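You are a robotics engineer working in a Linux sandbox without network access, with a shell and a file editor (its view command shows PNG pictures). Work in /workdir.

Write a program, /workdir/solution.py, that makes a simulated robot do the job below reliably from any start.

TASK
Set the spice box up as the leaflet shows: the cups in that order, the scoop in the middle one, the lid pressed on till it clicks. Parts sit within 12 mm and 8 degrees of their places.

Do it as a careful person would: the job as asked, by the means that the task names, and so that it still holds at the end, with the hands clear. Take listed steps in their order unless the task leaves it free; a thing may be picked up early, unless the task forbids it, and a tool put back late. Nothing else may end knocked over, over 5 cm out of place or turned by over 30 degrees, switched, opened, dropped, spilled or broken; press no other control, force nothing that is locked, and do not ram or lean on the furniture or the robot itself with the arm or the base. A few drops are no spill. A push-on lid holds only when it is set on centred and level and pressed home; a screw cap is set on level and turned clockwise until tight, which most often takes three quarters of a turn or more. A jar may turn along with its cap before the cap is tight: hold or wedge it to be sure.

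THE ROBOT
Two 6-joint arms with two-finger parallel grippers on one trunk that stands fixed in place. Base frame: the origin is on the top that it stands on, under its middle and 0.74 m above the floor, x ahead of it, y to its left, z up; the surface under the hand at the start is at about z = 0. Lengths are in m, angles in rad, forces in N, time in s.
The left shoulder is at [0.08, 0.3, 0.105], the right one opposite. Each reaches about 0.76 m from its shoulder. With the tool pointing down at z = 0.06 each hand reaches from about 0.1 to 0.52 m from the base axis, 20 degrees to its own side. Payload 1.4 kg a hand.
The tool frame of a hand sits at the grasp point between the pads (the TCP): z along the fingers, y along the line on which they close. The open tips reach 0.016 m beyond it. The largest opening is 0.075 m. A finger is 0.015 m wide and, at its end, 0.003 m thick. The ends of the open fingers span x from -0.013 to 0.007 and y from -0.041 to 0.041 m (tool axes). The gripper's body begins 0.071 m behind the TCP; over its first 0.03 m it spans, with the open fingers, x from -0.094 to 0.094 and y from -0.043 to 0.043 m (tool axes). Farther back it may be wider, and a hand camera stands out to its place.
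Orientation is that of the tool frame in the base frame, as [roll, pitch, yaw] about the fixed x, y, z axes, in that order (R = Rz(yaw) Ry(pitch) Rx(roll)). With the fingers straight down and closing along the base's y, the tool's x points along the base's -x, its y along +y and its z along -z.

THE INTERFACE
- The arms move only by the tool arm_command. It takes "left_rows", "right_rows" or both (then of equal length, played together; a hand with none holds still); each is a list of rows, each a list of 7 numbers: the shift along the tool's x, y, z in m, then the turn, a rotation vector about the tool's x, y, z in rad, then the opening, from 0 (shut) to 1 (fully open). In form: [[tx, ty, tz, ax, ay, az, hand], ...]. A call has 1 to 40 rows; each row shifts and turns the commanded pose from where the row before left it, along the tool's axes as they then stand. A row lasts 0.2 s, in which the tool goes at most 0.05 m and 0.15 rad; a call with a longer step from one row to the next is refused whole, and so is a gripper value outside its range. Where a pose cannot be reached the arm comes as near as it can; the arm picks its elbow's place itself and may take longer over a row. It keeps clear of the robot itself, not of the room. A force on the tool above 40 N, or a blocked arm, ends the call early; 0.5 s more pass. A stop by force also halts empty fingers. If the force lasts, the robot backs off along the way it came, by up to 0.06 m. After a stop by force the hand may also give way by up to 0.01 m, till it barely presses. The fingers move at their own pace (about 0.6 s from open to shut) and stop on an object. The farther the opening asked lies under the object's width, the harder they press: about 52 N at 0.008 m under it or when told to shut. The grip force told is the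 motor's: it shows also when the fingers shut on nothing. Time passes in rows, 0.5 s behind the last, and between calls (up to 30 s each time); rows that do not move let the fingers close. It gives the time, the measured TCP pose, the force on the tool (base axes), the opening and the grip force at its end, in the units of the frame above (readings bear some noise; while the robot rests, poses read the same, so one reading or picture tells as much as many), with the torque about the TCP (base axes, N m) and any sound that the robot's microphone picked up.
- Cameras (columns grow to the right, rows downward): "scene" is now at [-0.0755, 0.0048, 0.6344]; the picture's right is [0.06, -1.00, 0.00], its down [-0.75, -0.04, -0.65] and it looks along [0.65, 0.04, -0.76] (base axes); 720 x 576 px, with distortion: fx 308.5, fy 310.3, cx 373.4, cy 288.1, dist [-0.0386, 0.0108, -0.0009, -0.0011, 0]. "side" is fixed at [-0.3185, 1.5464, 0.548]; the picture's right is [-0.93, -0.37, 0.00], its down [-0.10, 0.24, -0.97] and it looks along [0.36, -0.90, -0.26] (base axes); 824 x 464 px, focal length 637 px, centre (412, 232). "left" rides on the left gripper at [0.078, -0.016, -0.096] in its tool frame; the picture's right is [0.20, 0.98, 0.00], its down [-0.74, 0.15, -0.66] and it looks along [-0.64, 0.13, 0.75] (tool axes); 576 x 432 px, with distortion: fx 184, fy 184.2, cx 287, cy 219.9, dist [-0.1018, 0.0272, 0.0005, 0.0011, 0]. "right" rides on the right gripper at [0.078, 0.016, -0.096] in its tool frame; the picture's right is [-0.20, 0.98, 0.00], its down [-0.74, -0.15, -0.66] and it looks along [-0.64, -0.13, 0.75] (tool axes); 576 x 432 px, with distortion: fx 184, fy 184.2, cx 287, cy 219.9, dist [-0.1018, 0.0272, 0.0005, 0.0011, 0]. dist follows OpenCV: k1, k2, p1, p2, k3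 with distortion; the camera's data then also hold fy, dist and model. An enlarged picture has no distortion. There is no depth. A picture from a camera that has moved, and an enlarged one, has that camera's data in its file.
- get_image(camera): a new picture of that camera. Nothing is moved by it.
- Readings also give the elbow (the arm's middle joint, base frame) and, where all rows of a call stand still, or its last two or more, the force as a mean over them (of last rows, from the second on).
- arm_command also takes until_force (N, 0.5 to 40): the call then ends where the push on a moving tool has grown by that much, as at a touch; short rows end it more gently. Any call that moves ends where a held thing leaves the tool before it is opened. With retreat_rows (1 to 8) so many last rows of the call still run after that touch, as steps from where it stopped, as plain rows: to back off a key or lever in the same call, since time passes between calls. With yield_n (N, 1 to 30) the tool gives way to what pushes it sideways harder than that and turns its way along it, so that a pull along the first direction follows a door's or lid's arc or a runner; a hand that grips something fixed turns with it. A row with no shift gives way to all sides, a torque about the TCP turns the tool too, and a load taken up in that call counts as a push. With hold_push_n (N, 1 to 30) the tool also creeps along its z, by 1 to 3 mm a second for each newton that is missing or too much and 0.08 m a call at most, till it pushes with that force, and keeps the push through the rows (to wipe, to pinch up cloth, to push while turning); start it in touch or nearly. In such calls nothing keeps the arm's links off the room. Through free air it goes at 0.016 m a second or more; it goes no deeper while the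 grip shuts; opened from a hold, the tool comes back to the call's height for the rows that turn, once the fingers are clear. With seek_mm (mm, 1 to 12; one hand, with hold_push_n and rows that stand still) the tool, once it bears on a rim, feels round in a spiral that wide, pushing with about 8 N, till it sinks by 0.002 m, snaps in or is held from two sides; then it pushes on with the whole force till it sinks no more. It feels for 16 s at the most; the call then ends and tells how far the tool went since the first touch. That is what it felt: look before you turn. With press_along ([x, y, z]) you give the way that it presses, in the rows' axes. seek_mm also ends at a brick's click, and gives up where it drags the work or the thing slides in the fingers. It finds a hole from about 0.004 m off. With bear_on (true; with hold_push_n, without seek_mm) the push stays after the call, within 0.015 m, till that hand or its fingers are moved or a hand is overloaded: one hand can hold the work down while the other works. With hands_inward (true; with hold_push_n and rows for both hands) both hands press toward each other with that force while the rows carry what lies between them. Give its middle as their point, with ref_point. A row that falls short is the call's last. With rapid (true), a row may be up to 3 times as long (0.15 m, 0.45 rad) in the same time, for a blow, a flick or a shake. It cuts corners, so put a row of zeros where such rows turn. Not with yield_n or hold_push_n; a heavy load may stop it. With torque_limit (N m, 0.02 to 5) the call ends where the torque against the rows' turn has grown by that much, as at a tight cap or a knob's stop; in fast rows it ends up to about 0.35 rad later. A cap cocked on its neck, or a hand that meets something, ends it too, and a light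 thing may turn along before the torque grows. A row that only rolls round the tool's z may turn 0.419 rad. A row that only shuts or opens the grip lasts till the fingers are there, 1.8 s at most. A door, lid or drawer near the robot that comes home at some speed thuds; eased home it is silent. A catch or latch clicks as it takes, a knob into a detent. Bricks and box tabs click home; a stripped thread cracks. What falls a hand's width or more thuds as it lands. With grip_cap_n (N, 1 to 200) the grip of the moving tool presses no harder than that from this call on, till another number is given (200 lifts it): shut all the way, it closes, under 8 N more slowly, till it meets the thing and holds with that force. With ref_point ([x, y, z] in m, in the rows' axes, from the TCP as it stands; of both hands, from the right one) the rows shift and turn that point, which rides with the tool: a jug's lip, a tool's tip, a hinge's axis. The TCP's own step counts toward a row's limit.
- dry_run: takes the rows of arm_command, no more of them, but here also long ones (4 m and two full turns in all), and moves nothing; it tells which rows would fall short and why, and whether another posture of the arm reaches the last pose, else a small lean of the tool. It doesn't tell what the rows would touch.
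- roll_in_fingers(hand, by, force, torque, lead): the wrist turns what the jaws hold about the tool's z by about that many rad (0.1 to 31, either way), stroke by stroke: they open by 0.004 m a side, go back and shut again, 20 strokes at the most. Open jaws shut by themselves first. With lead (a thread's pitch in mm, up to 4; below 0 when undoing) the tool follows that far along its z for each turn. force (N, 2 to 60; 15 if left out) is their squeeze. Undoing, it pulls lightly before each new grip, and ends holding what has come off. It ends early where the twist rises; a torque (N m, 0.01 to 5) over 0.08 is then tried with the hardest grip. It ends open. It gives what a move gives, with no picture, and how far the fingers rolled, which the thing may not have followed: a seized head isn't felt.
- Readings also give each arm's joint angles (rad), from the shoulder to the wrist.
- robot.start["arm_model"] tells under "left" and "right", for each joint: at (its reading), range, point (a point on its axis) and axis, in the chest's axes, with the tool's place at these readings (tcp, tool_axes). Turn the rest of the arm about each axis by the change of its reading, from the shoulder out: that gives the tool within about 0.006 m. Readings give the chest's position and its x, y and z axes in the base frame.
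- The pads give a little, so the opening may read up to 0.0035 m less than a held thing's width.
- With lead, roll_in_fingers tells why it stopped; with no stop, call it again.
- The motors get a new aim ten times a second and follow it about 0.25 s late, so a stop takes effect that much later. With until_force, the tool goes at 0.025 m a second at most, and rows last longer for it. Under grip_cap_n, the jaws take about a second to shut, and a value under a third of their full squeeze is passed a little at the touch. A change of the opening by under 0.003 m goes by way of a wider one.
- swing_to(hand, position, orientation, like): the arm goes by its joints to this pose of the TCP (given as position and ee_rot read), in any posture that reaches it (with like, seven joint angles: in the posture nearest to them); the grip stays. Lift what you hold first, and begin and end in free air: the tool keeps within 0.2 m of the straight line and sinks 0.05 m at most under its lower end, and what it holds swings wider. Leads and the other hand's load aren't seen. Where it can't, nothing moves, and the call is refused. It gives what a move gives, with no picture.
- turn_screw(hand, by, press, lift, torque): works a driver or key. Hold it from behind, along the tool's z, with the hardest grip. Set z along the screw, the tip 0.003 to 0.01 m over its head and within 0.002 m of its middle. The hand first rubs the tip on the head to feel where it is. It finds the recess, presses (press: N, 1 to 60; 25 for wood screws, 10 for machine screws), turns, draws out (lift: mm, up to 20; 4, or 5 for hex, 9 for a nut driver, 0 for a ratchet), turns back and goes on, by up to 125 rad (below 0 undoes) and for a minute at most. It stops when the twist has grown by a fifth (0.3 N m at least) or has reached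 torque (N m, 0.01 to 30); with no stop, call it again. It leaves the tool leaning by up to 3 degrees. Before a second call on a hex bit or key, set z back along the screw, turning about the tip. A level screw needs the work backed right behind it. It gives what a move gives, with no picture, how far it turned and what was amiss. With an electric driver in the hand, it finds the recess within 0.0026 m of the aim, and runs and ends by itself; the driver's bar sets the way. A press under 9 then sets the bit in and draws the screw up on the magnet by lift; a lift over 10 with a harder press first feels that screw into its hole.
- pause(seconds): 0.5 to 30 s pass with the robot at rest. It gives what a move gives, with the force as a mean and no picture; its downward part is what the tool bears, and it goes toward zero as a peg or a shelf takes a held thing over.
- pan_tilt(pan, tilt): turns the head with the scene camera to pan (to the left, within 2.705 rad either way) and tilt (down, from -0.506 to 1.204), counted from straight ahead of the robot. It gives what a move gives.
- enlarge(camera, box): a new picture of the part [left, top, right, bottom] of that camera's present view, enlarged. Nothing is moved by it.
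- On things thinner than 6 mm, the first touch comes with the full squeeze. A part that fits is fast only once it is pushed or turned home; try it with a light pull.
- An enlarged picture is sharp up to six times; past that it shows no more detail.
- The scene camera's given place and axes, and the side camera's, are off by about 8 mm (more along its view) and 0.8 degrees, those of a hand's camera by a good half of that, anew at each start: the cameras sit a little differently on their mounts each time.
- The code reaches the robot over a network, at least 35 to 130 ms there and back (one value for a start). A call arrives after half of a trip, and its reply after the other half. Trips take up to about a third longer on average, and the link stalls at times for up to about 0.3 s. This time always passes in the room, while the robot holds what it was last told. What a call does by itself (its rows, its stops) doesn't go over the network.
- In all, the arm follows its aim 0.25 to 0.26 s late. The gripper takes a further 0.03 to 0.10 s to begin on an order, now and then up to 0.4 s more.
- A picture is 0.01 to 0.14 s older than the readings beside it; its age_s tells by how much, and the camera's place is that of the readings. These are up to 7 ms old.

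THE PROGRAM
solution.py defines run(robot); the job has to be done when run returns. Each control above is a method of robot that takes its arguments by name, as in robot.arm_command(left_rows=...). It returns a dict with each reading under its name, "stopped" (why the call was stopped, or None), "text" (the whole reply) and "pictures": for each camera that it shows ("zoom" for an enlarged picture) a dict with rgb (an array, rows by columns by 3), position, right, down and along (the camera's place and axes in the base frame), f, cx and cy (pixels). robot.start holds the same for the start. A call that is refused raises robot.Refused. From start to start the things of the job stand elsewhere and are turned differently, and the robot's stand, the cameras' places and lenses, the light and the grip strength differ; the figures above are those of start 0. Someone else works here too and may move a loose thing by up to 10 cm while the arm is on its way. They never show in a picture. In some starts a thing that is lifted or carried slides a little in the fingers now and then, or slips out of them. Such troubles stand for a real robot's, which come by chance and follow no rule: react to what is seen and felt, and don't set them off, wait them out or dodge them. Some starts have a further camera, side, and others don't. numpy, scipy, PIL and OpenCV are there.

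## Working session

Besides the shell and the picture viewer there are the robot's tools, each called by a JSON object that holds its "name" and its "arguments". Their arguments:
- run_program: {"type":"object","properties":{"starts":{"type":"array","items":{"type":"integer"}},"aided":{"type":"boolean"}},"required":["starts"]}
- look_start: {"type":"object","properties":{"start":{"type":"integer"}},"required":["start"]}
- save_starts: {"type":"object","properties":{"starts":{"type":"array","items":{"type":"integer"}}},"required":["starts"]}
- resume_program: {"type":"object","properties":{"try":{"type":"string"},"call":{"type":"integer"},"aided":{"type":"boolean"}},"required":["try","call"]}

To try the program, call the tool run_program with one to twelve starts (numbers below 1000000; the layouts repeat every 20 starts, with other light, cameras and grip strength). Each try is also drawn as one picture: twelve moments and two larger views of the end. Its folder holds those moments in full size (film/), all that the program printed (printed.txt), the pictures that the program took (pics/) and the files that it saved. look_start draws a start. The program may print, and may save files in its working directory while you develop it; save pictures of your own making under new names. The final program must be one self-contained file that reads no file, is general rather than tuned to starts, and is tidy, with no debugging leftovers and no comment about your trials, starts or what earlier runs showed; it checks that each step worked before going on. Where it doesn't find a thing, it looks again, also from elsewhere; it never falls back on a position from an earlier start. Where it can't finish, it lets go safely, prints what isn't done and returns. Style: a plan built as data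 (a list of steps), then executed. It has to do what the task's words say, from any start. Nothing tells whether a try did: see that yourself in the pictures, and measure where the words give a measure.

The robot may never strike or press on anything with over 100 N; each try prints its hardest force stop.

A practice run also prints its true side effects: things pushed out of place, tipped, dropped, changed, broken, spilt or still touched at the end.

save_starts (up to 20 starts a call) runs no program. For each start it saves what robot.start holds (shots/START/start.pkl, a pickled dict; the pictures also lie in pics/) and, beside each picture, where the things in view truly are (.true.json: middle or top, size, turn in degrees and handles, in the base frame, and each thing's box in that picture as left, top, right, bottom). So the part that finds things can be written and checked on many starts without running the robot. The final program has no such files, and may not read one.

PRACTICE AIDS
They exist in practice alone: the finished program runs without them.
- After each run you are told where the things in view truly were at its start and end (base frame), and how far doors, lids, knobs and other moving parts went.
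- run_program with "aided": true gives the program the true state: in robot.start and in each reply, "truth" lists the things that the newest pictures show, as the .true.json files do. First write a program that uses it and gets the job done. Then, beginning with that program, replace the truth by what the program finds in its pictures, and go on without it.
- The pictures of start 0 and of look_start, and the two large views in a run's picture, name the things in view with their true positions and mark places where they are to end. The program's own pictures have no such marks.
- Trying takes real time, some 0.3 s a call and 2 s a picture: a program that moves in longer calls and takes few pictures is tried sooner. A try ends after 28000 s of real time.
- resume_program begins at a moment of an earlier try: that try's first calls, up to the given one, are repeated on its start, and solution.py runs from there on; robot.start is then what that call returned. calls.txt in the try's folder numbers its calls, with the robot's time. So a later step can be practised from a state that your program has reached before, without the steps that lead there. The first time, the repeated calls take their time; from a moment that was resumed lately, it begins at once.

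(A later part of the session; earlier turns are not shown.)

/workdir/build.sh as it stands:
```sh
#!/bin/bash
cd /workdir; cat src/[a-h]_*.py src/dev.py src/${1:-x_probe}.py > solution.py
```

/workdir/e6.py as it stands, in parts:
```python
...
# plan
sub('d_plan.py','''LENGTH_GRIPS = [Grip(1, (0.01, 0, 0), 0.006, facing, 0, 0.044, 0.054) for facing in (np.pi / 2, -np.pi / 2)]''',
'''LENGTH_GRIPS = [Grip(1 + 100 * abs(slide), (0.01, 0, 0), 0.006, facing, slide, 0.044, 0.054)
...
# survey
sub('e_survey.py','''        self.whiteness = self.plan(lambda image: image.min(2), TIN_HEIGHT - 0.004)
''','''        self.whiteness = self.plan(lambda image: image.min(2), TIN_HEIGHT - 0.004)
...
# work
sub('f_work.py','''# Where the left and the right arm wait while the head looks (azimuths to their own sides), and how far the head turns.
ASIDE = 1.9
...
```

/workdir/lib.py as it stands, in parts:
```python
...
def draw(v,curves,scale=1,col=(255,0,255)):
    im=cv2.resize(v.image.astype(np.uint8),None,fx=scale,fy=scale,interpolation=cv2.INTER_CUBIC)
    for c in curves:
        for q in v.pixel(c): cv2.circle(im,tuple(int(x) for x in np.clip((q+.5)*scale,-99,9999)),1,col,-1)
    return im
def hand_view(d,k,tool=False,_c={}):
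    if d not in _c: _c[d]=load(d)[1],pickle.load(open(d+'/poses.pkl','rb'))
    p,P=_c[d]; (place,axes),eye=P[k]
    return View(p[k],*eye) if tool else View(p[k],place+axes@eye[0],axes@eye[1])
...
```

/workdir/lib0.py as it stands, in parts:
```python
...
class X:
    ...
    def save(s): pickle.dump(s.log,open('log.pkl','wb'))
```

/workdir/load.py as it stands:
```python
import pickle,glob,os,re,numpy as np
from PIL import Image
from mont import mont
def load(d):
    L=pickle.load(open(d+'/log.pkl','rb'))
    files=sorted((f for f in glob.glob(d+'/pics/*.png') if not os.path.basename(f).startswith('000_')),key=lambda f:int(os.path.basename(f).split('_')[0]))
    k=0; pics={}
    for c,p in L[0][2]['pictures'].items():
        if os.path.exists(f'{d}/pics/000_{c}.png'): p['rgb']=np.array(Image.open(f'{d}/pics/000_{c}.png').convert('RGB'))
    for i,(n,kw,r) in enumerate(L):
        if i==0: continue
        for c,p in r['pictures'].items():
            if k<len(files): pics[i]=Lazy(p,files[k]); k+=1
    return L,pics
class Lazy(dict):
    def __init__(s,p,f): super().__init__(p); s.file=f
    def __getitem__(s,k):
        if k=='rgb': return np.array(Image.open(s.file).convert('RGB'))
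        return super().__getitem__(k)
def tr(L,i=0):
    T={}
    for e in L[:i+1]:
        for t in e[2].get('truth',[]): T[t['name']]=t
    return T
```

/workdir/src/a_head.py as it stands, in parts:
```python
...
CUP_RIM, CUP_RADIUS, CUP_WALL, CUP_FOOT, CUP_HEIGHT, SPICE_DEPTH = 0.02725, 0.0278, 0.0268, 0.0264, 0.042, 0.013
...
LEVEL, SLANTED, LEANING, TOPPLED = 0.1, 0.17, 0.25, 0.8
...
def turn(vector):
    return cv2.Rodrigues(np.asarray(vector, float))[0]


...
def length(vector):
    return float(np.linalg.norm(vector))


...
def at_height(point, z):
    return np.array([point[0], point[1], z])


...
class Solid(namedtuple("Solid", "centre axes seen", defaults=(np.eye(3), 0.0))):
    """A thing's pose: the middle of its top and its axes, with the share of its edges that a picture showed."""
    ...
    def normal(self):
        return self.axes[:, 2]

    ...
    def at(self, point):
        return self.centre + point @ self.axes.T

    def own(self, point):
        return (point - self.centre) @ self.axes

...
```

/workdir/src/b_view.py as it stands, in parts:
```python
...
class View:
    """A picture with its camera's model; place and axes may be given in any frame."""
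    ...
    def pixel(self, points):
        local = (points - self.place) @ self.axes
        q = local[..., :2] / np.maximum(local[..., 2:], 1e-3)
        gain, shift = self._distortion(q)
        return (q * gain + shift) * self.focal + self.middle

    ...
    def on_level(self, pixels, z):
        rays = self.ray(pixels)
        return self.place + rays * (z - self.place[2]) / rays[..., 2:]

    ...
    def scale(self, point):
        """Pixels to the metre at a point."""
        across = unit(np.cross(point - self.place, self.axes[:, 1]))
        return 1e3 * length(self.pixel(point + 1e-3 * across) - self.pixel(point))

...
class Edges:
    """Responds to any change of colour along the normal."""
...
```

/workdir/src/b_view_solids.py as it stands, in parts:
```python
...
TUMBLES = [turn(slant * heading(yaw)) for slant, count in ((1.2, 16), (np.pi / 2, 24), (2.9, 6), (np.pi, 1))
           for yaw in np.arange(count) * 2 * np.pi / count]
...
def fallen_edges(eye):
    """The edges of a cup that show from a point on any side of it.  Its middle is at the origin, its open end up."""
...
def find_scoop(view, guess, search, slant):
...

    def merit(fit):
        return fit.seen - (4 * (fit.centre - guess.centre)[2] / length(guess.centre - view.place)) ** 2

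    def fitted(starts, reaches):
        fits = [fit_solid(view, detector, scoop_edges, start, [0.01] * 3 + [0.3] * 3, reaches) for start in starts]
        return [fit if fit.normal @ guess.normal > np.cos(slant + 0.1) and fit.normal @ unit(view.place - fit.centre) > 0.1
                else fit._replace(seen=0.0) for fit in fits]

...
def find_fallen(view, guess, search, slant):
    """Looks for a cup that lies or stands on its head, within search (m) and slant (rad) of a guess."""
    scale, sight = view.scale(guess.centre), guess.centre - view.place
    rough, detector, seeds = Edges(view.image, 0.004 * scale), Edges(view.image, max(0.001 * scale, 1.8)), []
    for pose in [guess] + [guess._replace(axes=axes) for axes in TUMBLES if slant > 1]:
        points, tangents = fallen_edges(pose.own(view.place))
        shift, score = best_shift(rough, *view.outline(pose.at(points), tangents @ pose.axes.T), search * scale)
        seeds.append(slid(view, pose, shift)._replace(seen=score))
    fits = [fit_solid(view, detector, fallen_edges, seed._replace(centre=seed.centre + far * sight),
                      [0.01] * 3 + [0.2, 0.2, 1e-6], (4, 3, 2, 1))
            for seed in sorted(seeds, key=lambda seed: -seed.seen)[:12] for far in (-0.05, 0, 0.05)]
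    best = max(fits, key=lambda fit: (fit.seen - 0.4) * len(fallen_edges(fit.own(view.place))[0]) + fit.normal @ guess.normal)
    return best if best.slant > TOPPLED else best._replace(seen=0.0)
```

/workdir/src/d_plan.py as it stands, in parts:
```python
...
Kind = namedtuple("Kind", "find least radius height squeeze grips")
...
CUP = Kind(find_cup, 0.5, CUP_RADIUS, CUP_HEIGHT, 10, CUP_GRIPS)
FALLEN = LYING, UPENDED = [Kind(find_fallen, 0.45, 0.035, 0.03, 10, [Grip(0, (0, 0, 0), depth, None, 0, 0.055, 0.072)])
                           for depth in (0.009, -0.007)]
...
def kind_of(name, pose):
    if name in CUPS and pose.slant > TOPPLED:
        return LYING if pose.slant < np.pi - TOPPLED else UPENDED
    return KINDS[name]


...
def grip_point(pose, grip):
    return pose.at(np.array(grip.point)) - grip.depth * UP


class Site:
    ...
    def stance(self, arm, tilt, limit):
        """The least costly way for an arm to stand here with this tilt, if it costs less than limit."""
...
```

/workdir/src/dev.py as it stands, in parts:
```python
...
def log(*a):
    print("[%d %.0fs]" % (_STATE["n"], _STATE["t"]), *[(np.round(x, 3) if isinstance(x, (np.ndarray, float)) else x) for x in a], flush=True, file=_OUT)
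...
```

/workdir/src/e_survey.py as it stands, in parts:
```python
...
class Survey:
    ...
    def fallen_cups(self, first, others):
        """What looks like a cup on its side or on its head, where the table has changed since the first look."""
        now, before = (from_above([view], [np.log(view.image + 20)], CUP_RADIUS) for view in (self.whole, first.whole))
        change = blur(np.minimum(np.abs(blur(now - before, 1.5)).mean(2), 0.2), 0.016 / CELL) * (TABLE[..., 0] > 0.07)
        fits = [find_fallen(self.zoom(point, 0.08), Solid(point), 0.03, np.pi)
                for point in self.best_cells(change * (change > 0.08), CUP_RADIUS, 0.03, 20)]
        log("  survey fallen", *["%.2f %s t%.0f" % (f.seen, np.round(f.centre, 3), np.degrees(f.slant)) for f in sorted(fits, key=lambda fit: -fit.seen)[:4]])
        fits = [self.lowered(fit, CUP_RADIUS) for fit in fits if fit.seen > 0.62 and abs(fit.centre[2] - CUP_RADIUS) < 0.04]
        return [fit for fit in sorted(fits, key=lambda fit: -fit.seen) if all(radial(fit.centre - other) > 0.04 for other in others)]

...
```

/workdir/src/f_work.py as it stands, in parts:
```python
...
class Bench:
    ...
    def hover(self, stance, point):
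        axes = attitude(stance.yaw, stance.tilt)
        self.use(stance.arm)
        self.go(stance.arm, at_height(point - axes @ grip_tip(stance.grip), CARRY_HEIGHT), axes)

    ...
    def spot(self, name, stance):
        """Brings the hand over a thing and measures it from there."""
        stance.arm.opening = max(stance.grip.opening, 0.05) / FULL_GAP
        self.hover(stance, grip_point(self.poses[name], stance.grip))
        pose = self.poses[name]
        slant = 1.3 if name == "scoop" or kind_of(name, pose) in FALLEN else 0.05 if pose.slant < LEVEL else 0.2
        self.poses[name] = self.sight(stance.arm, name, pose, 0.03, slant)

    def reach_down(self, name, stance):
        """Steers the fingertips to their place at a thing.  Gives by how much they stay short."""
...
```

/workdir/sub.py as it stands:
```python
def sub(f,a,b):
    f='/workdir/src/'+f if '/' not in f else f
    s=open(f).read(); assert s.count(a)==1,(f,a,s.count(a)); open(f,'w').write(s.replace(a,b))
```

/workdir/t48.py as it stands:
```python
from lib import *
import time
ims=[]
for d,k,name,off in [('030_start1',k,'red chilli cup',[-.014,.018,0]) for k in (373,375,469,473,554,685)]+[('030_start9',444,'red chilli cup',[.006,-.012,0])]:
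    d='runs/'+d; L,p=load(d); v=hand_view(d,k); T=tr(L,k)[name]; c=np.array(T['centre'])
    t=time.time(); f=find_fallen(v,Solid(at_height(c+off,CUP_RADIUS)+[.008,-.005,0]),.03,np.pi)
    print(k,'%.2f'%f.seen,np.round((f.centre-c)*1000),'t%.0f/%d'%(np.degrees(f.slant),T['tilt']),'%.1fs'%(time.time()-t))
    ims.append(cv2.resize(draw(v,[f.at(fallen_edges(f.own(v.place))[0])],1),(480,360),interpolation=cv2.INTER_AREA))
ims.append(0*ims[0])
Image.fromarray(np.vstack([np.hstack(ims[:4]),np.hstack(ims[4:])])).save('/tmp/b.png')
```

```bash
cd /workdir && cat > lg.sh <<'EOF'
#!/bin/bash
grep -vE "line |track|held|sight tin|survey cups|survey lid|survey tin|calibrate|changed by as much" /workdir/runs/$1/log.txt | sed -E 's/Grip\(cost=[0-9.]+, //; s/np.float64//; s/point=\(0, 0, 0\), //; s/, facing=None//; s/, width=.*//; s/(must|pink|card|cumi|lid|tin|turm) \[[^]]*\] //g' | cut -c1-${2:-200}
EOF
chmod +x lg.sh; ./lg.sh 031_start14
```

```text
[31 365s]   survey fallen 0.63 [ 0.23 -0.11  0.02] t92 0.60 [ 0.42 -0.06  0.02] t176 0.57 [ 0.46 -0.06  0.04] t179 0.35 [0.25 0.11 0.02] t61
[32 365s] SURVEY chil [ -3 -14   0] coco [ -3 -14   0] t92/89 seated ['turmeric', 'chilli'] spots 16
[32 365s] TAKE coconut left cost 3.4 tilt 25 yaw -80 depth=0.009, slide=0
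[38 395s]   sight coconut 0.56729394 [-0.38  0.33  2.02] [  6.18 -56.93] z 29.8 true [ -3 -14   2] t88/89
[41 410s] TAKE coconut right cost 4.3 tilt 25 yaw 100 depth=0.009, slide=0
[47 431s]   sight coconut 0.6570016 [-1.85  6.29 -4.95] [ 11.58 -56.05] z 24.9 true [-5 -7 -3] t87/89
[49 434s]   sight coconut 0.4498165 [-0.92 -0.03  1.23] [ 11.73 -56.01] z 26.1 true [-6 -7 -2] t87/89
[49 434s] TROUBLE the hand's camera does not find the coconut where it was
[70 449s]   survey fallen 0.64 [ 0.22 -0.1   0.04] t88 0.59 [ 0.46 -0.06  0.04] t179 0.35 [ 0.13  0.72 -0.03] t86 0.34 [0.26 0.1  0.02] t83
[71 449s] SURVEY chil [ -5 -14   0] coco [ -4 -14   0] t88/89 seated ['turmeric', 'chilli'] spots 16
[71 449s] TAKE coconut right cost 4.1 tilt 25 yaw 100 depth=0.009, slide=0
[74 478s]   sight coconut 0.6763457 [-0.31  6.81 -2.71] [ 11.28 -56.1 ] z 25.1 true [-5 -7 -3] t87/89
[76 481s]   sight coconut 0.43826848 [-1.42  0.26  0.99] [ 11.62 -56.02] z 26.1 true [-6 -7 -2] t87/89
[76 481s] TROUBLE the hand's camera does not find the coconut where it was
[97 496s]   survey fallen 0.63 [ 0.23 -0.11  0.02] t92 0.62 [ 0.46 -0.06  0.04] t178 0.60 [ 0.42 -0.06  0.02] t175 0.35 [ 0.13  0.72 -0.03] t86
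[98 496s] SURVEY chil [ -5 -14   0] coco [ -3 -14   0] t92/89 seated ['turmeric', 'chilli'] spots 16
[98 496s] TAKE coconut left cost 3.3 tilt 25 yaw -80 depth=0.009, slide=0
[101 523s]   sight coconut 0.53664976 [-0.28  0.33  2.3 ] [  6.19 -56.93] z 30.1 true [ -3 -14   2] t88/89
[103 537s] TAKE coconut right cost 4.3 tilt 25 yaw 100 depth=0.009, slide=0
[106 552s]   sight coconut 0.6415672 [-1.9   6.48 -4.95] [ 11.71 -56.02] z 25.1 true [-5 -7 -3] t87/89
[108 555s]   sight coconut 0.46429676 [-0.64 -0.19  1.23] [ 11.67 -56.03] z 26.4 true [-6 -8 -2] t87/89
[111 561s]   down coconut short -0.724 [-0.22 -0.01 -0.72]
[113 565s] REST coconut [0.3  0.03 0.03] 0.0 150.0 tilt -30.0 cost 3.589
[117 578s]   touch at -17.104 [-2.  -0.8  8.1] [ -2 -12 -31] t32/6
[131 596s] SURVEY chil [ -5 -14   0] coco [ -7 -14   2] seated ['turmeric', 'chilli'] spots 18
[131 596s] TAKE coconut right cost 0.6 tilt 14 yaw 50 depth=0.012, slide=0.004
[134 615s]   sight coconut 1.0 [2.29 5.96 0.53] [-0.07  0.13] z 44.5 true [-5 -8  3]
[136 618s]   sight coconut 0.979 [-1.08  0.7   0.24] [-0.12 -0.21] z 44.5 true [ -7 -11   3]
[138 620s]   sight coconut 0.979 [-0.22 -0.18 -0.1 ] [ 0.07 -0.05] z 44.3 true [ -7 -11   2]
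[140 623s]   down coconut short 0.274 [-0.94  0.14  0.27]
[143 627s] DELIVER coconut cost 0.6 yaw 90
[166 651s]   lowered coconut short 0.324 [2.3 1.2 0.8] true [ 31 -50  -4] tilt 0
[170 656s]   SEATED coconut [0.05 0.35 0.  ] true [ 31 -50  -4] tilt 0
[173 669s] END tilt 0 chil [58  1 -4] tilt 0 coco [ 31 -50  -4] tilt 0 tilt 0 tilt 0 tilt 0 tilt 0 scoo [-259 -152  -38] tilt 0 yaw -56 tilt 0
```

```bash
cd /workdir && cat > t51.py <<'EOF'
from lib import *
ims=[]
d='runs/031_start14'; L,p=load(d)
c=np.array([.233,-.093,.028])+[-.004,-.011,0]
zs=[i for i in range(15,32) if L[i][0]=='enlarge' and L[i][1]['camera']=='scene']
head=min((View(p[i]) for i in zs[6:]),key=lambda v:length(v.pixel(c)-v.size/2))
for v in [head]+[hand_view(d,k) for k in (38,47,49)]:
    f=find_fallen(v,Solid(c,turn([np.pi/2,0,0])),.02,np.pi)
    print('%.2f'%f.seen,f.centre,f.normal)
    q=v.pixel(f.centre); r=.05*v.scale(f.centre)
    im=draw(v,[f.at(fallen_edges(f.own(v.place))[0])],2)
    im=cv2.getRectSubPix(im,(int(4*r),int(4*r)),tuple(float(x) for x in 2*q)); ims.append(cv2.resize(im,(600,600),interpolation=cv2.INTER_AREA))
Image.fromarray(np.vstack([np.hstack(ims[:2]),np.hstack(ims[2:])])).save('/tmp/b.png')
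EOF
python t51.py
```

```text
0.62 [ 0.2207 -0.1044  0.0431] [ 0.1939 -0.9806  0.0272]
0.57 [ 0.2297 -0.1068  0.0297] [ 0.1076 -0.9937  0.0312]
0.66 [ 0.2278 -0.1005  0.0249] [ 0.2032 -0.9781  0.0449]
0.45 [ 0.2269 -0.1005  0.0261] [ 0.2049 -0.9775  0.0504]
```

View /tmp/b.png

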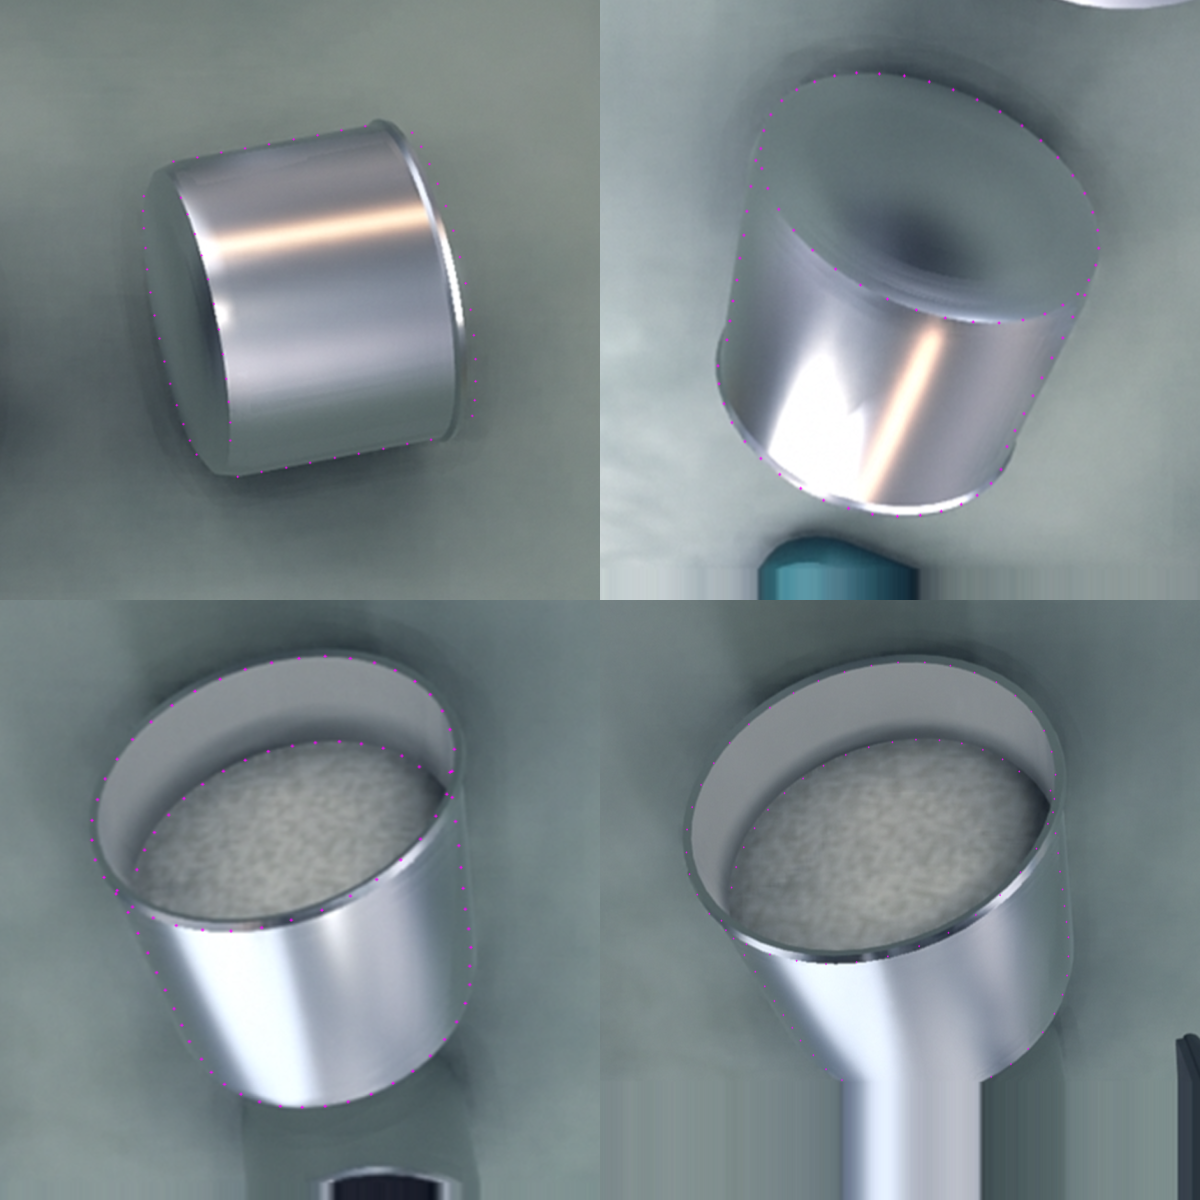

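```bash
cd /workdir && python - <<'EOF'
from sub import sub
sub('b_view_solids.py','''    rough, detector, seeds = Edges(view.image, 0.004 * scale), Edges(view.image, max(0.001 * scale, 1.8)), []''',
'''    width = max(0.001 * scale, 1.8)
    rough, detector, seeds = Edges(view.image, 0.004 * scale), Edges(0.5 * width * view.image, width), []''')
sub('d_plan.py','Kind(find_fallen, 0.45, 0.035,','Kind(find_fallen, 0.5, 0.045,')
EOF
python t51.py; python t48.py; cat > t52.py <<'EOF'
from lib import *
d='runs/031_start14'; L,p=load(d)
for i in range(15,32):
    if L[i][0]=='enlarge' and L[i][1]['camera']=='scene':
        v=View(p[i]); c=v.on_level(v.size/2,CUP_RADIUS)
        if v.scale(c)>1500: f=find_fallen(v,Solid(c),.03,np.pi); print(i,'%.0f %.2f'%(v.scale(c),f.seen),f.centre,f.normal)
EOF
python t52.py
```

```text
0.68 [ 0.2207 -0.1044  0.0431] [ 0.1939 -0.9807  0.0271]
0.62 [ 0.2297 -0.1066  0.03  ] [ 0.1099 -0.9934  0.0331]
0.70 [ 0.228  -0.1008  0.0253] [ 0.2017 -0.9786  0.0421]
0.49 [ 0.2268 -0.1048  0.0298] [-0.1912  0.9789 -0.072 ]
373 0.88 [-13.  20.   6.] t180/180 1.0s
375 0.68 [-17.  19.   5.] t179/180 0.6s
469 0.98 [-9. 13.  5.] t177/180 0.6s
473 0.93 [-13.  14.   3.] t179/180 0.7s
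554 0.74 [-11.  19.  -2.] t178/180 0.8s
685 1.00 [-11.  24.  -1.] t159/180 0.8s
444 0.70 [  4. -14.  -4.] t68/68 0.9s
17 1769 0.39 [0.0352 0.3688 0.0002] [-0.1869  0.8544  0.4849]
21 1694 0.46 [ 0.0766 -0.3524  0.0447] [-0.6999 -0.6176  0.3586]
22 4285 0.70 [ 0.2146 -0.0234  0.0245] [ 0.0108 -0.0033 -0.9999]
23 3396 0.56 [ 0.5502 -0.1743  0.0552] [ 0.6541 -0.7405 -0.1542]
24 4908 0.29 [ 0.3022 -0.6759  0.0137] [0.7713 0.4603 0.4396]
25 4109 0.30 [ 0.3456  0.3344 -0.0034] [0.0013 0.8684 0.4959]
26 3439 0.17 [0.5049 0.2012 0.0298] [-0.5967  0.0041 -0.8024]
27 3736 0.64 [ 0.4198 -0.0616  0.0239] [ 0.0545 -0.0356 -0.9979]
28 3512 0.00 [ 0.5013 -0.0638 -0.0029] [-0.0023  0.0161  0.9999]
29 3768 0.38 [ 0.2713  0.1101 -0.0114] [ 0.0018 -0.9986 -0.0536]
30 3591 0.70 [ 0.226  -0.1071  0.0324] [-0.1888  0.9814 -0.0338]
31 3595 0.19 [ 0.1548 -0.2387  0.0036] [0.9172 0.3265 0.2283]
```

```bash
cd /workdir && python - <<'EOF'
from sub import sub
sub('d_plan.py','Kind(find_fallen, 0.5, 0.045,','Kind(find_fallen, 0.42, 0.045,')
sub('e_survey.py','if fit.seen > 0.62 and abs(fit.centre[2] - CUP_RADIUS)','if fit.seen > 0.58 and abs(fit.centre[2] - CUP_RADIUS)')
EOF
echo "030_start1 2" > resume_start.txt; ./build.sh x_resume
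```

```text
(no output)
```

{"name": "resume_program", "arguments": {"try": "030_start1", "call": 117, "aided": true}}

```text
start 1: the program ran to its end; ended at 1012 s after 977 calls; force stops 0; side effects: none; picture: runs/032_start1/film.png
truly, at the start (base frame, m): round spice tin middle [0.292, -0.061, 0.025], turned -97.0 degrees; turmeric cup middle [0.312, 0.252, 0.025], turned 2.0 degrees; red chilli cup middle [0.452, 0.157, 0.025], turned 139.0 degrees; coconut cup middle [0.273, 0.336, 0.025], turned 21.0 degrees; mustard seed cup middle [0.162, 0.208, 0.021], turned -69.0 degrees; pink salt cup middle [0.537, 0.24, 0.021], turned -91.0 degrees; cardamom cup middle [0.335, 0.141, 0.025], turned 132.0 degrees; cumin cup middle [0.446, 0.252, 0.025], turned 64.0 degrees; spice scoop middle [0.249, -0.338, 0.008], turned 52.0 degrees; spice tin lid middle [0.406, -0.292, 0.023], turned -89.0 degrees; teal tray middle [0.388, -0.322, 0.006], turned -89.0 degrees; blue tray middle [0.369, 0.235, 0.006], turned -90.0 degrees; leaflet middle [0.64, -0.031, 0.133], turned -90.0 degrees; sev box middle [0.326, 0.342, -0.293], turned -87.0 degrees; pickle jar middle [0.429, 0.438, -0.28], turned -82.0 degrees
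truly, at the end (base frame, m): round spice tin middle [0.292, -0.062, 0.025], turned -97.0 degrees; turmeric cup middle [0.293, -0.063, 0.025], turned -89.0 degrees; red chilli cup middle [0.083, -0.151, 0.028], turned 68.0 degrees; coconut cup middle [0.273, 0.336, 0.025], turned 21.0 degrees; mustard seed cup middle [0.162, 0.208, 0.021], turned -69.0 degrees; pink salt cup middle [0.537, 0.24, 0.021], turned -91.0 degrees; cardamom cup middle [0.335, 0.141, 0.025], turned 132.0 degrees; cumin cup middle [0.446, 0.252, 0.025], turned 64.0 degrees; spice scoop middle [0.249, -0.338, 0.008], turned 52.0 degrees; spice tin lid middle [0.406, -0.292, 0.023], turned -89.0 degrees
Trouble at 'put the chilli cup in its place': the hand's camera does not find the chilli where it was.
Trouble at 'put the chilli cup in its place': the hand's camera does not find the chilli where it was.
Trouble at 'put the chilli cup in its place': the hand's camera does not find the chilli where it was.
Trouble at 'put the chilli cup in its place': the left arm was stopped on its way: stopped in row 10 (left hand): the held thing left the tool; the commanded pose is now the measured one.
Trouble at 'put the chilli cup in its place': the hand is blocked over the chilli.
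Trouble at 'put the chilli cup in its place': the fingers met something beside the chilli.
Not done: put the chilli cup in its place.
```

```bash
cd /workdir && ./lg.sh 032_start1
```

```text
[32 225s]   survey fallen 0.75 [ 0.1  -0.07  0.01] t178 0.69 [ 0.28 -0.04  0.02] t178 0.38 [0.43 0.14 0.03] t78 0.29 [0.25 0.27 0.01] t62
[33 225s] SURVEY coco [-8 23 -2] chil [-14  21   7] t178/180 seated ['turmeric'] spots 14
[70 225s] TAKE chilli right cost 31.0 tilt -15 yaw 30 depth=-0.007, slide=0
[76 261s]   sight chilli 0.81814224 [  1.77 -10.08  -5.23] [-0.68 -1.25] z 22.6 true [-13  11   2] t179/180
[78 264s]   sight chilli 0.70925117 [ 0.26  0.49 -0.52] [-1.22  0.2 ] z 22.1 true [-12  11   1] t179/180
[80 267s]   down chilli short -0.092 [ 0.41  0.93 -0.09]
[82 272s] REST chilli [0.18 0.08 0.03] 0.0 70.0 tilt 55.0 cost 29.751
[86 282s]   touch at -5.285 [-0.7  0.6  3.8] [-11  14  -3] t108/89
[106 300s]   survey fallen 0.76 [0.18 0.09 0.03] t93 0.43 [ 0.1  -0.64  0.03] t87 0.42 [ 0.18 -0.72 -0.01] t80 0.37 [0.4  0.13 0.06] t98
[107 300s] SURVEY coco [-8 23 -2] chil [-12  20   0] t93/89 seated ['turmeric'] spots 13
[108 300s] TAKE chilli left cost 4.6 tilt -8 yaw -110 depth=0.009, slide=0
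[114 336s]   sight chilli 0.6717545 [ 7.32 -6.9  -2.21] [-20.37 -53.53] z 25.6 true [-5 14 -2] t92/89
[116 339s]   sight chilli 0.6488758 [-0.84 -1.38  1.  ] [-20.52 -53.47] z 26.6 true [-6 12 -1] t92/89
[118 343s]   down chilli short 0.175 [-1.07 -0.62  0.17]
[120 347s] REST chilli [0.44 0.06 0.03] 0.0 -80.0 tilt 50.0 cost 2.737
[125 366s]   touch at -12.763 [-1.6  0.1  6.4] [-12   5  -4] t33/179
[145 382s]   survey fallen 0.70 [0.43 0.07 0.02] t178 0.48 [ 0.12 -0.68 -0.02] t61 0.42 [ 0.15 -0.65  0.05] t90 0.38 [0.4  0.13 0.06] t76
[146 382s] SURVEY coco [-8 23 -2] chil [-24  19   7] t178/180 seated ['turmeric'] spots 14
[146 382s] TAKE chilli left cost 32.1 tilt -15 yaw 70 depth=-0.007, slide=0
[149 411s]   sight chilli 1.0 [12.13 -6.23 -5.17] [-1.44  1.38] z 22.6 true [-12  13   2] t178/180
[151 414s]   sight chilli 0.13276234 [ 8.19  1.2  10.55] [-3.34  6.83] z 33.2 true [15 83 12] t172/180
[151 414s] TROUBLE the hand's camera does not find the chilli where it was
[171 429s]   survey fallen 0.64 [0.41 0.   0.02] t178 0.45 [ 0.16 -0.68  0.02] t98 0.44 [ 0.09 -0.61  0.06] t87 0.38 [0.09 0.65 0.02] t74
[172 429s] SURVEY coco [-8 23 -2] chil [-24  20   7] t178/180 seated ['turmeric'] spots 15
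[172 429s] TAKE chilli left cost 32.9 tilt -22 yaw 60 depth=-0.007, slide=0
[175 457s]   sight chilli 1.0 [17.38 -5.26 -3.09] [12.83  9.25] z 24.7 true [-7 15  4] t164/180
[175 457s] TAKE chilli left cost 34.7 tilt -22 yaw 60 depth=-0.007, slide=0
[177 463s]   sight chilli 0.8202969 [-4.78 -3.06  1.51] [-6.68 -0.5 ] z 26.2 true [-12  12   5] t173/180
[177 463s] TAKE chilli left cost 31.7 tilt 35 yaw 0 depth=-0.007, slide=0
[179 473s]   sight chilli 0.6997211 [-0.29 -0.41 -1.68] [ 0.14 -0.09] z 24.5 true [-12  12   4] t180/180
[181 476s]   sight chilli 0.31328028 [-2.04 -1.03  3.94] [ 0.87 -2.14] z 28.5 true [-14  11   7] t178/180
[181 476s] TROUBLE the hand's camera does not find the chilli where it was
[201 492s]   survey fallen 0.62 [0.41 0.   0.02] t178 0.47 [ 0.15 -0.65  0.05] t93 0.43 [ 0.11 -0.63  0.03] t61 0.36 [0.43 0.14 0.03] t78
[202 492s] SURVEY coco [-8 23 -2] chil [-24  20   7] t178/180 seated ['turmeric'] spots 16
[202 492s] TAKE chilli left cost 32.9 tilt -22 yaw 60 depth=-0.007, slide=0
[205 526s]   sight chilli 1.0 [12.81 -7.96 -3.29] [-2.75  2.2 ] z 24.5 true [-11  13   4] t176/180
[207 529s]   sight chilli 1.0 [ 0.74 -3.38  0.64] [-0.5   0.87] z 25.1 true [-11   9   4] t179/180
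[209 531s]   sight chilli 1.0 [ 0.12 -0.04  0.17] [-0.43  0.9 ] z 25.3 true [-11   9   4] t179/180
[211 534s]   down chilli short 1.033 [-0.42  0.05  1.03]
[213 539s] REST chilli [0.18 0.08 0.03] 0.0 -20.0 tilt 55.0 cost 27.765
[217 557s]   touch at -9.738 [-0.7  0.7  4.3] [-8 13 -8] t101/88
[237 576s]   survey fallen 0.60 [0.18 0.08 0.03] t91 0.47 [ 0.11 -0.63  0.03] t61 0.44 [ 0.15 -0.64  0.06] t93 0.36 [0.09 0.68 0.01] t74
[238 576s] SURVEY coco [-8 23 -2] chil [-11  19   0] t91/88 seated ['turmeric'] spots 13
[242 576s] TAKE chilli left cost 3.6 tilt 25 yaw -20 depth=0.009, slide=0
[245 606s]   sight chilli 0.67316103 [ 4.75 -3.83 -2.98] [ 53.91 -19.36] z 24.8 true [-6 15 -3] t89/88
[251 620s] TAKE chilli left cost 5.5 tilt -8 yaw -20 depth=0.009, slide=0
[254 637s]   sight chilli 0.669404 [  2.61  -4.71 -17.76] [ 53.22 -20.49] z 7.1 true [ -4  10 -21] t85/88
[256 640s]   sight chilli 0.68696296 [ 12.34   2.44 -15.55] [ 52.82 -19.84] z -8.5 true [  8  13 -36] t80/88
[256 640s] TROUBLE the hand's camera does not find the chilli where it was
[276 656s]   survey fallen 0.60 [0.18 0.08 0.03] t91 0.46 [ 0.11 -0.65  0.02] t86 0.43 [ 0.17 -0.69  0.02] t99 0.36 [ 0.46  0.15 -0.  ] t77
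[277 656s] SURVEY coco [-8 23 -2] chil [-11  19   0] t91/88 seated ['turmeric'] spots 14
[281 656s] TAKE chilli left cost 3.6 tilt 25 yaw -20 depth=0.009, slide=0
[284 686s]   sight chilli 0.6695264 [ 4.96 -3.28 -3.2 ] [ 53.92 -19.33] z 24.6 true [-6 16 -3] t89/88
[290 700s] TAKE chilli left cost 5.3 tilt -8 yaw -20 depth=0.009, slide=0
[293 716s]   sight chilli 0.65570605 [ -1.37  -2.94 -10.08] [ 53.6  -20.23] z 14.5 true [ -8  13 -13] t91/88
[295 719s]   sight chilli 0.59222037 [ 0.2  -1.33  4.75] [ 53.42 -20.7 ] z 19.3 true [-7 12 -9] t90/88
[297 723s]   down chilli short 0.666 [ 0.08 -1.22  0.67]
[299 728s] REST chilli [0.44 0.06 0.03] 0.0 -80.0 tilt 50.0 cost 2.61
[319 746s]   survey fallen 0.72 [ 0.28 -0.04  0.02] t176 0.61 [ 0.07 -0.14  0.02] t97 0.44 [ 0.1  -0.64  0.03] t86 0.40 [ 0.09 -0.67  0.03] t62
[320 746s] SURVEY coco [-8 23 -2] chil [-15  17   0] t97/89 seated ['turmeric'] spots 17
[344 746s] TAKE chilli left cost 4.6 tilt 30 yaw -110 depth=0.009, slide=0
[347 780s]   sight chilli 0.825 [ 7.92 -4.73  3.21] [ 53.96 -19.27] z 31.0 true [-7 13  3] t90/89
[629 796s] TAKE chilli right cost 12.8 tilt -8 yaw 0 depth=0.009, slide=0
[632 857s]   sight chilli 0.707004 [  2.82  -7.38 -28.13] [ 52.36 -23.02] z 2.9 true [ -4   5 -25] t87/89
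[633 860s] TROUBLE the hand is blocked over the chilli
[653 876s]   survey fallen 0.71 [ 0.28 -0.04  0.02] t176 0.66 [ 0.07 -0.14  0.02] t97 0.44 [ 0.09 -0.6   0.07] t87 0.40 [ 0.17 -0.71 -0.01] t82
[654 876s] SURVEY coco [-8 23 -2] chil [-15  18   0] t97/89 seated ['turmeric'] spots 15
[684 876s] TAKE chilli left cost 8.6 tilt 30 yaw -110 depth=0.009, slide=0
[687 912s]   sight chilli 0.8329244 [ 8.93 -3.34  5.79] [-53.41  20.64] z 33.6 true [-6 14  6] t88/89
[966 927s] TAKE chilli left cost 21.9 tilt 40 yaw -40 depth=0.009, slide=0
[969 989s]   sight chilli 0.5347819 [ 2.11 -1.45  2.77] [-53.83  19.59] z 36.4 true [-3 13  8] t89/89
[971 992s]   sight chilli 0.47029757 [-1.2  -0.68 -0.87] [-53.65  20.11] z 35.5 true [-5 12  7] t90/89
[973 995s]   down chilli short 24.507 [ 0.86  1.45 24.51]
[973 995s] TROUBLE the fingers met something beside the chilli
[977 1011s] END tilt 0 chil [-209  -89   -1] tilt 89 coco [-19 398  -4] tilt 0 tilt 0 tilt 0 tilt 0 tilt 0 scoo [ -49 -284  -36] tilt 5 yaw 52 tilt 0
```

```bash
cd /workdir && python - <<'EOF'
from sub import sub
s=open('src/b_view_solids.py').read()
a=s.index('    best = max(fits, key=lambda fit: (fit.seen - 0.4)')
s=s[:a]+'''    return max(fits, key=merit)
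'''
s=s.replace('''    scale, sight = view.scale(guess.centre), guess.centre - view.place
    width = max(0.001 * scale, 1.8)
''','''    def merit(fit):
        evidence = (fit.seen - 0.4) * len(fallen_edges(fit.own(view.place))[0]) * (fit.slant > TOPPLED)
        return evidence + fit.normal @ guess.normal - (30 * (fit.centre - guess.centre)[2] / length(sight)) ** 2

    scale, sight = view.scale(guess.centre), guess.centre - view.place
    width = max(0.001 * scale, 1.8)
''')
s=s.replace('''    for pose in [guess] + [guess._replace(axes=axes) for axes in TUMBLES if slant > 1]:''','''    for pose in (guess._replace(axes=axes) for axes in (TUMBLES if slant > 1 else [guess.axes])):''')
open('src/b_view_solids.py','w').write(s)
sub('f_work.py','''        self.hover(stance, grip_point(self.poses[name], stance.grip))
        pose = self.poses[name]
        slant = 1.3 if name == "scoop" or kind_of(name, pose) in FALLEN else 0.05 if pose.slant < LEVEL else 0.2
''','''        pose = self.poses[name]
        fallen = kind_of(name, pose) in FALLEN
        self.hover(stance._replace(tilt=max(stance.tilt, 0.45)) if fallen else stance, grip_point(pose, stance.grip))
        slant = 1.3 if name == "scoop" or fallen else 0.05 if pose.slant < LEVEL else 0.2
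''')
EOF
cat > t53.py <<'EOF'
from lib import *
import re,sys
d=sys.argv[1]; L,p=load(d); ims=[]
prev=None
for k in map(int,sys.argv[2:]):
    first=k<0; k=abs(k)
    v=hand_view(d,k); T=tr(L,k)['red chilli cup']; c=np.array(T['centre'])
    g=Solid(at_height(c+[-.012,.018,0],CUP_RADIUS),np.eye(3)) if first else prev
    f=prev=find_fallen(v,g,.03 if first else .012,1.3 if first else .03)
    print(k,'%.2f'%f.seen,np.round((f.centre-c)*1000),f.normal.round(2),'t%.0f/%d'%(np.degrees(f.slant),T['tilt']))
    im=cv2.resize(draw(v,[f.at(fallen_edges(f.own(v.place))[0])],1),(480,360),interpolation=cv2.INTER_AREA); cv2.putText(im,str(k),(5,25),0,.8,(255,255,0),2); ims.append(im)
while len(ims)%4: ims.append(0*ims[0])
Image.fromarray(np.vstack([np.hstack(ims[i:i+4]) for i in range(0,len(ims),4)])).save('/tmp/b.png')
EOF
python t53.py runs/032_start1 -114 116 -179 181 -245 254 256 -347 632 -687 -175 -177
```

```text
114 0.54 [ 1. 12.  1.] [-0.02 -0.14 -0.99] t172/89
116 0.43 [7. 3. 2.] [-0.04 -0.15 -0.99] t171/89
179 0.68 [-12.  12.   4.] [ 0. -0. -1.] t180/180
181 0.31 [-14.  11.   7.] [ 0.02 -0.04 -1.  ] t178/180
245 0.60 [-7. 15. -2.] [ 0.94 -0.34  0.03] t89/88
254 0.56 [-5. 20. -4.] [ 0.95 -0.31  0.05] t87/88
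256 0.55 [ -7.  11. -10.] [ 0.94 -0.35 -0.01] t90/88
347 0.88 [-6. 14.  5.] [-0.93  0.36  0.03] t88/89
632 0.47 [-12.   5.   1.] [-0.91  0.42 -0.01] t91/89
687 0.86 [-7. 14.  5.] [ 0.93 -0.36 -0.04] t92/89
175 1.00 [-11.  13.   3.] [-0.04  0.02 -1.  ] t178/180
177 0.83 [-9. 11.  5.] [ 0.01 -0.05 -1.  ] t177/180
```

View /tmp/b.png

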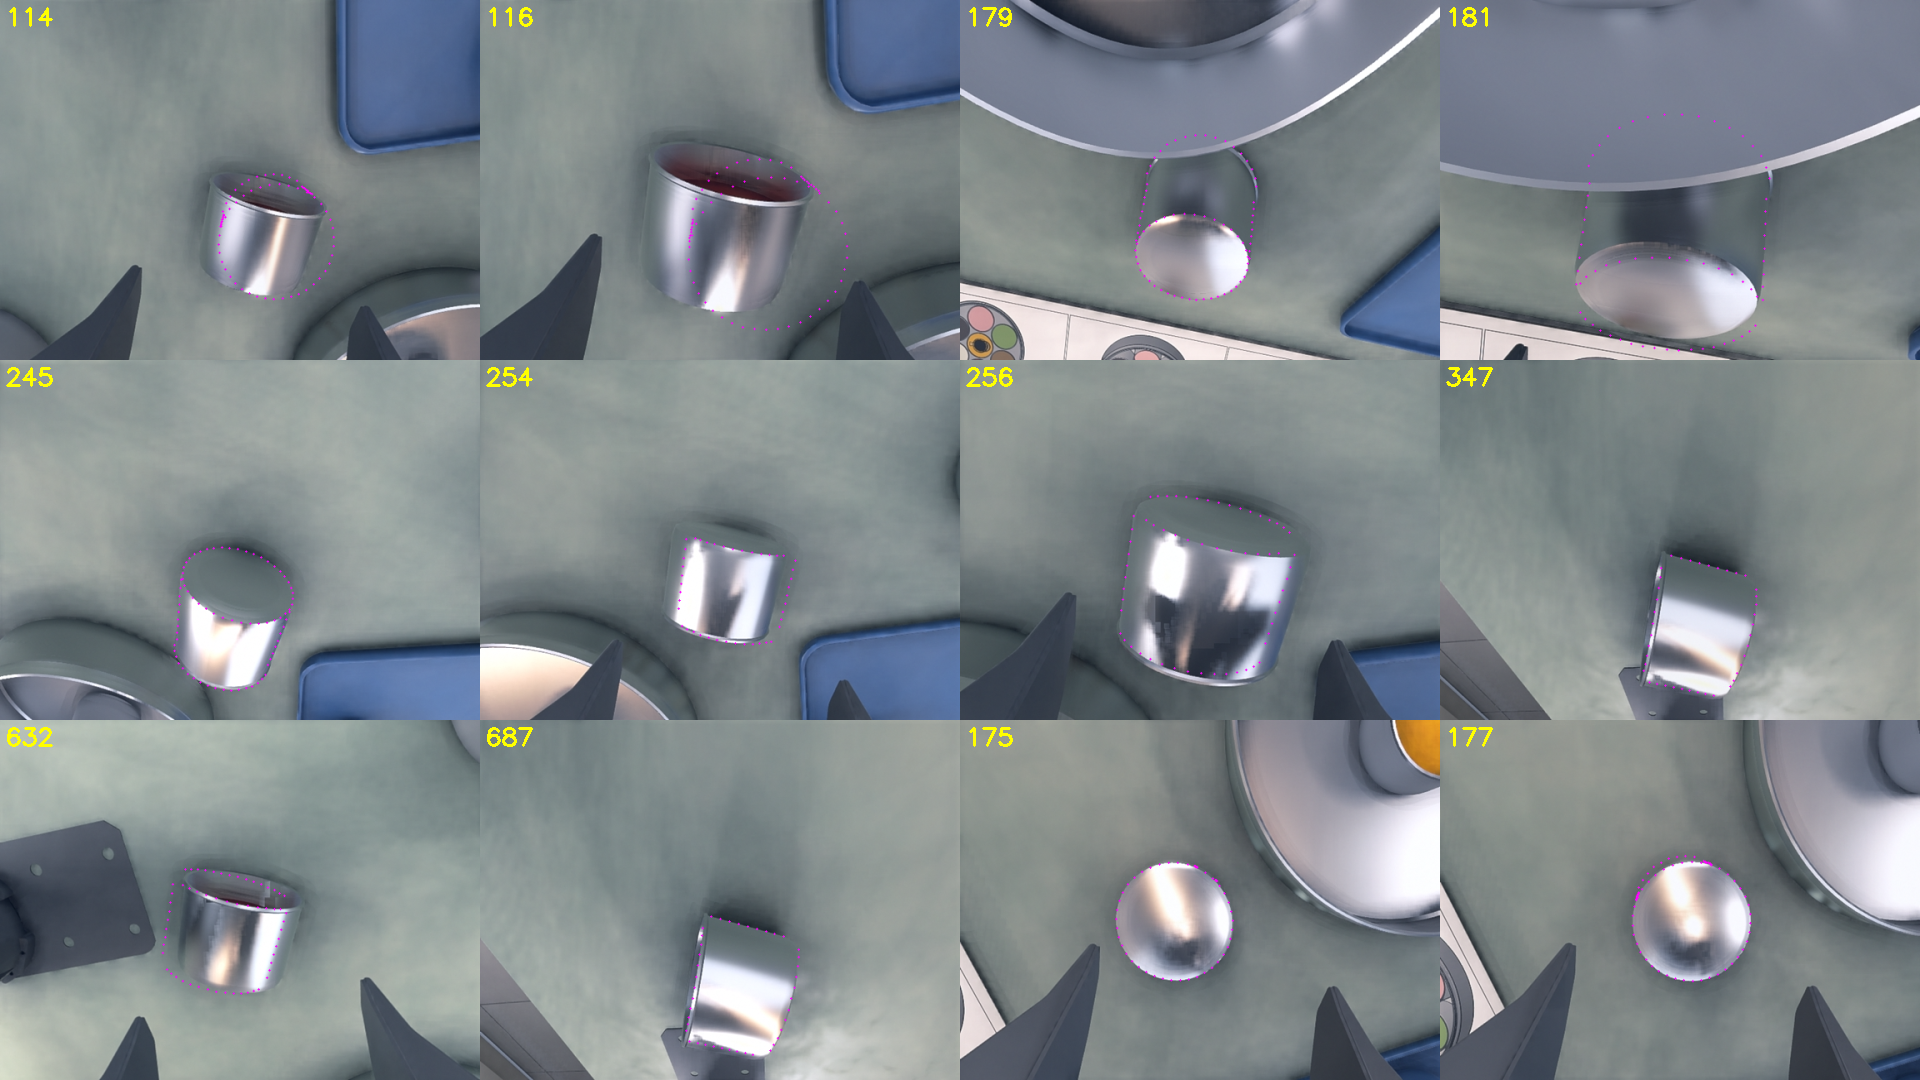

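```bash
cd /workdir && python - <<'EOF'
from sub import sub
sub('b_view_solids.py','''    rough, detector, seeds = Edges(view.image, 0.004 * scale), Edges(0.5 * width * view.image, width), []''',
'''    image = 30 * np.tanh((view.image - np.median(view.image, (0, 1))) / 30)
    rough, detector, seeds = Edges(0.5 * width * image, 2.5 * width), Edges(0.7 * width * image, width), []''')
EOF
python t53.py runs/032_start1 -114 116 -179 181 -245 254 256 -347 632 -687 -175 -177; python t51.py; python t48.py; python t52.py; python t46.py | grep survey
```

```text
114 0.56 [-12.  -1.  -1.] [-0.94  0.34 -0.  ] t90/89
116 0.41 [-16.  -0.   4.] [-0.89  0.41  0.18] t79/89
179 0.61 [-12.  12.   4.] [-0.  0. -1.] t180/180
181 0.51 [-15.  10.   4.] [-0.01  0.01 -1.  ] t180/180
245 0.41 [ 0. 13. -1.] [ 0.21  0.97 -0.08] t95/88
254 0.60 [ -1.  11. -13.] [0.41 0.91 0.02] t89/88
256 0.45 [  3.  10. -13.] [0.31 0.95 0.09] t85/88
347 0.60 [-0. 10.  3.] [ 0.95 -0.17  0.25] t75/89
632 0.38 [-7. 25. 13.] [ 0.96 -0.27  0.08] t86/89
687 0.74 [-5. 13.  5.] [-0.94  0.34 -0.  ] t90/89
175 0.98 [-7. 16.  4.] [ 0.21  0.18 -0.96] t164/180
177 0.80 [-8. 12.  5.] [ 0.11 -0.01 -0.99] t174/180
0.54 [ 0.2207 -0.1035  0.0429] [-0.2183  0.9757  0.0196]
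0.56 [ 0.2285 -0.1017  0.0338] [ 0.117  -0.9931 -0.0085]
0.62 [ 0.2273 -0.101   0.025 ] [ 0.1727 -0.9848  0.0173]
0.49 [ 0.227  -0.1006  0.0263] [ 0.2032 -0.9781  0.0455]
373 0.98 [-13.  20.   6.] t179/180 0.9s
375 0.93 [-17.  20.   5.] t179/180 0.7s
469 0.95 [-10.  13.   6.] t179/180 0.7s
473 0.70 [-13.  15.   3.] t178/180 0.6s
554 0.68 [-11.  19.  -2.] t179/180 0.7s
685 1.00 [-12.  17.  -1.] t177/180 0.7s
444 0.71 [  4. -14.  -4.] t68/68 0.5s
17 1769 0.26 [0.0634 0.3723 0.0165] [-0.7034  0.6658  0.2489]
21 1694 0.33 [ 0.0834 -0.3549  0.045 ] [-0.7151 -0.6524  0.2511]
22 4285 0.61 [ 0.2131 -0.0233  0.0271] [ 0.0027 -0.0068 -1.    ]
23 3396 0.52 [ 0.5511 -0.1745  0.0543] [ 0.6567 -0.7393 -0.1491]
24 4908 0.34 [ 0.2912 -0.674   0.0156] [0.8954 0.3229 0.3066]
25 4109 0.29 [0.3126 0.3215 0.0196] [0.0022 0.868  0.4966]
26 3439 0.11 [ 0.5325  0.2185 -0.0023] [0.7654 0.1006 0.6356]
27 3736 0.64 [ 0.4166 -0.0611  0.029 ] [ 0.1038 -0.0256 -0.9943]
28 3512 0.58 [ 0.4623 -0.0595  0.0395] [ 0.0133 -0.0156 -0.9998]
29 3768 0.33 [0.2447 0.1131 0.0148] [0.8793 0.0175 0.476 ]
30 3591 0.55 [ 0.2198 -0.1029  0.0445] [-0.2227  0.9744  0.0313]
31 3595 0.21 [ 0.1834 -0.208   0.0087] [-0.9409 -0.3387 -0.0033]
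  survey fallen 0.69 [ 0.245 -0.109  0.011] t86 0.69 [ 0.464 -0.06   0.036] t178 0.68 [ 0.409 -0.06   0.036] t175 0.48 [0.254 0.108 0.015] t164
  survey fallen 0.86 [ 0.093 -0.064  0.019] t177 0.83 [ 0.272 -0.04   0.012] t161 0.82 [ 0.094 -0.065  0.018] t179 0.48 [0.401 0.13  0.057] t94
  survey fallen 0.81 [ 0.271 -0.04   0.013] t160 0.76 [0.184 0.082 0.013] t177 0.44 [ 0.163 -0.674  0.029] t91 0.43 [0.402 0.131 0.056] t84
  survey fallen 0.79 [ 0.271 -0.04   0.014] t160 0.72 [0.438 0.072 0.015] t178 0.49 [ 0.16  -0.688  0.02 ] t88 0.39 [0.147 0.745 0.01 ] t86
  survey fallen 0.77 [ 0.318 -0.049  0.027] t165 0.68 [ 0.156 -0.256  0.03 ] t66 0.48 [0.458 0.109 0.021] t97 0.39 [0.517 0.267 0.02 ] t57
  survey fallen 0.81 [0.452 0.016 0.022] t163 0.66 [ 0.354 -0.199  0.015] t93 0.54 [ 0.209 -0.768  0.041] t72 0.35 [ 0.138 -0.656  0.031] t65
  survey fallen 1.00 [0.22  0.021 0.031] t154 0.70 [ 0.312 -0.313  0.03 ] t178 0.69 [ 0.334 -0.258  0.039] t178 0.60 [ 0.417 -0.269  0.017] t165
```

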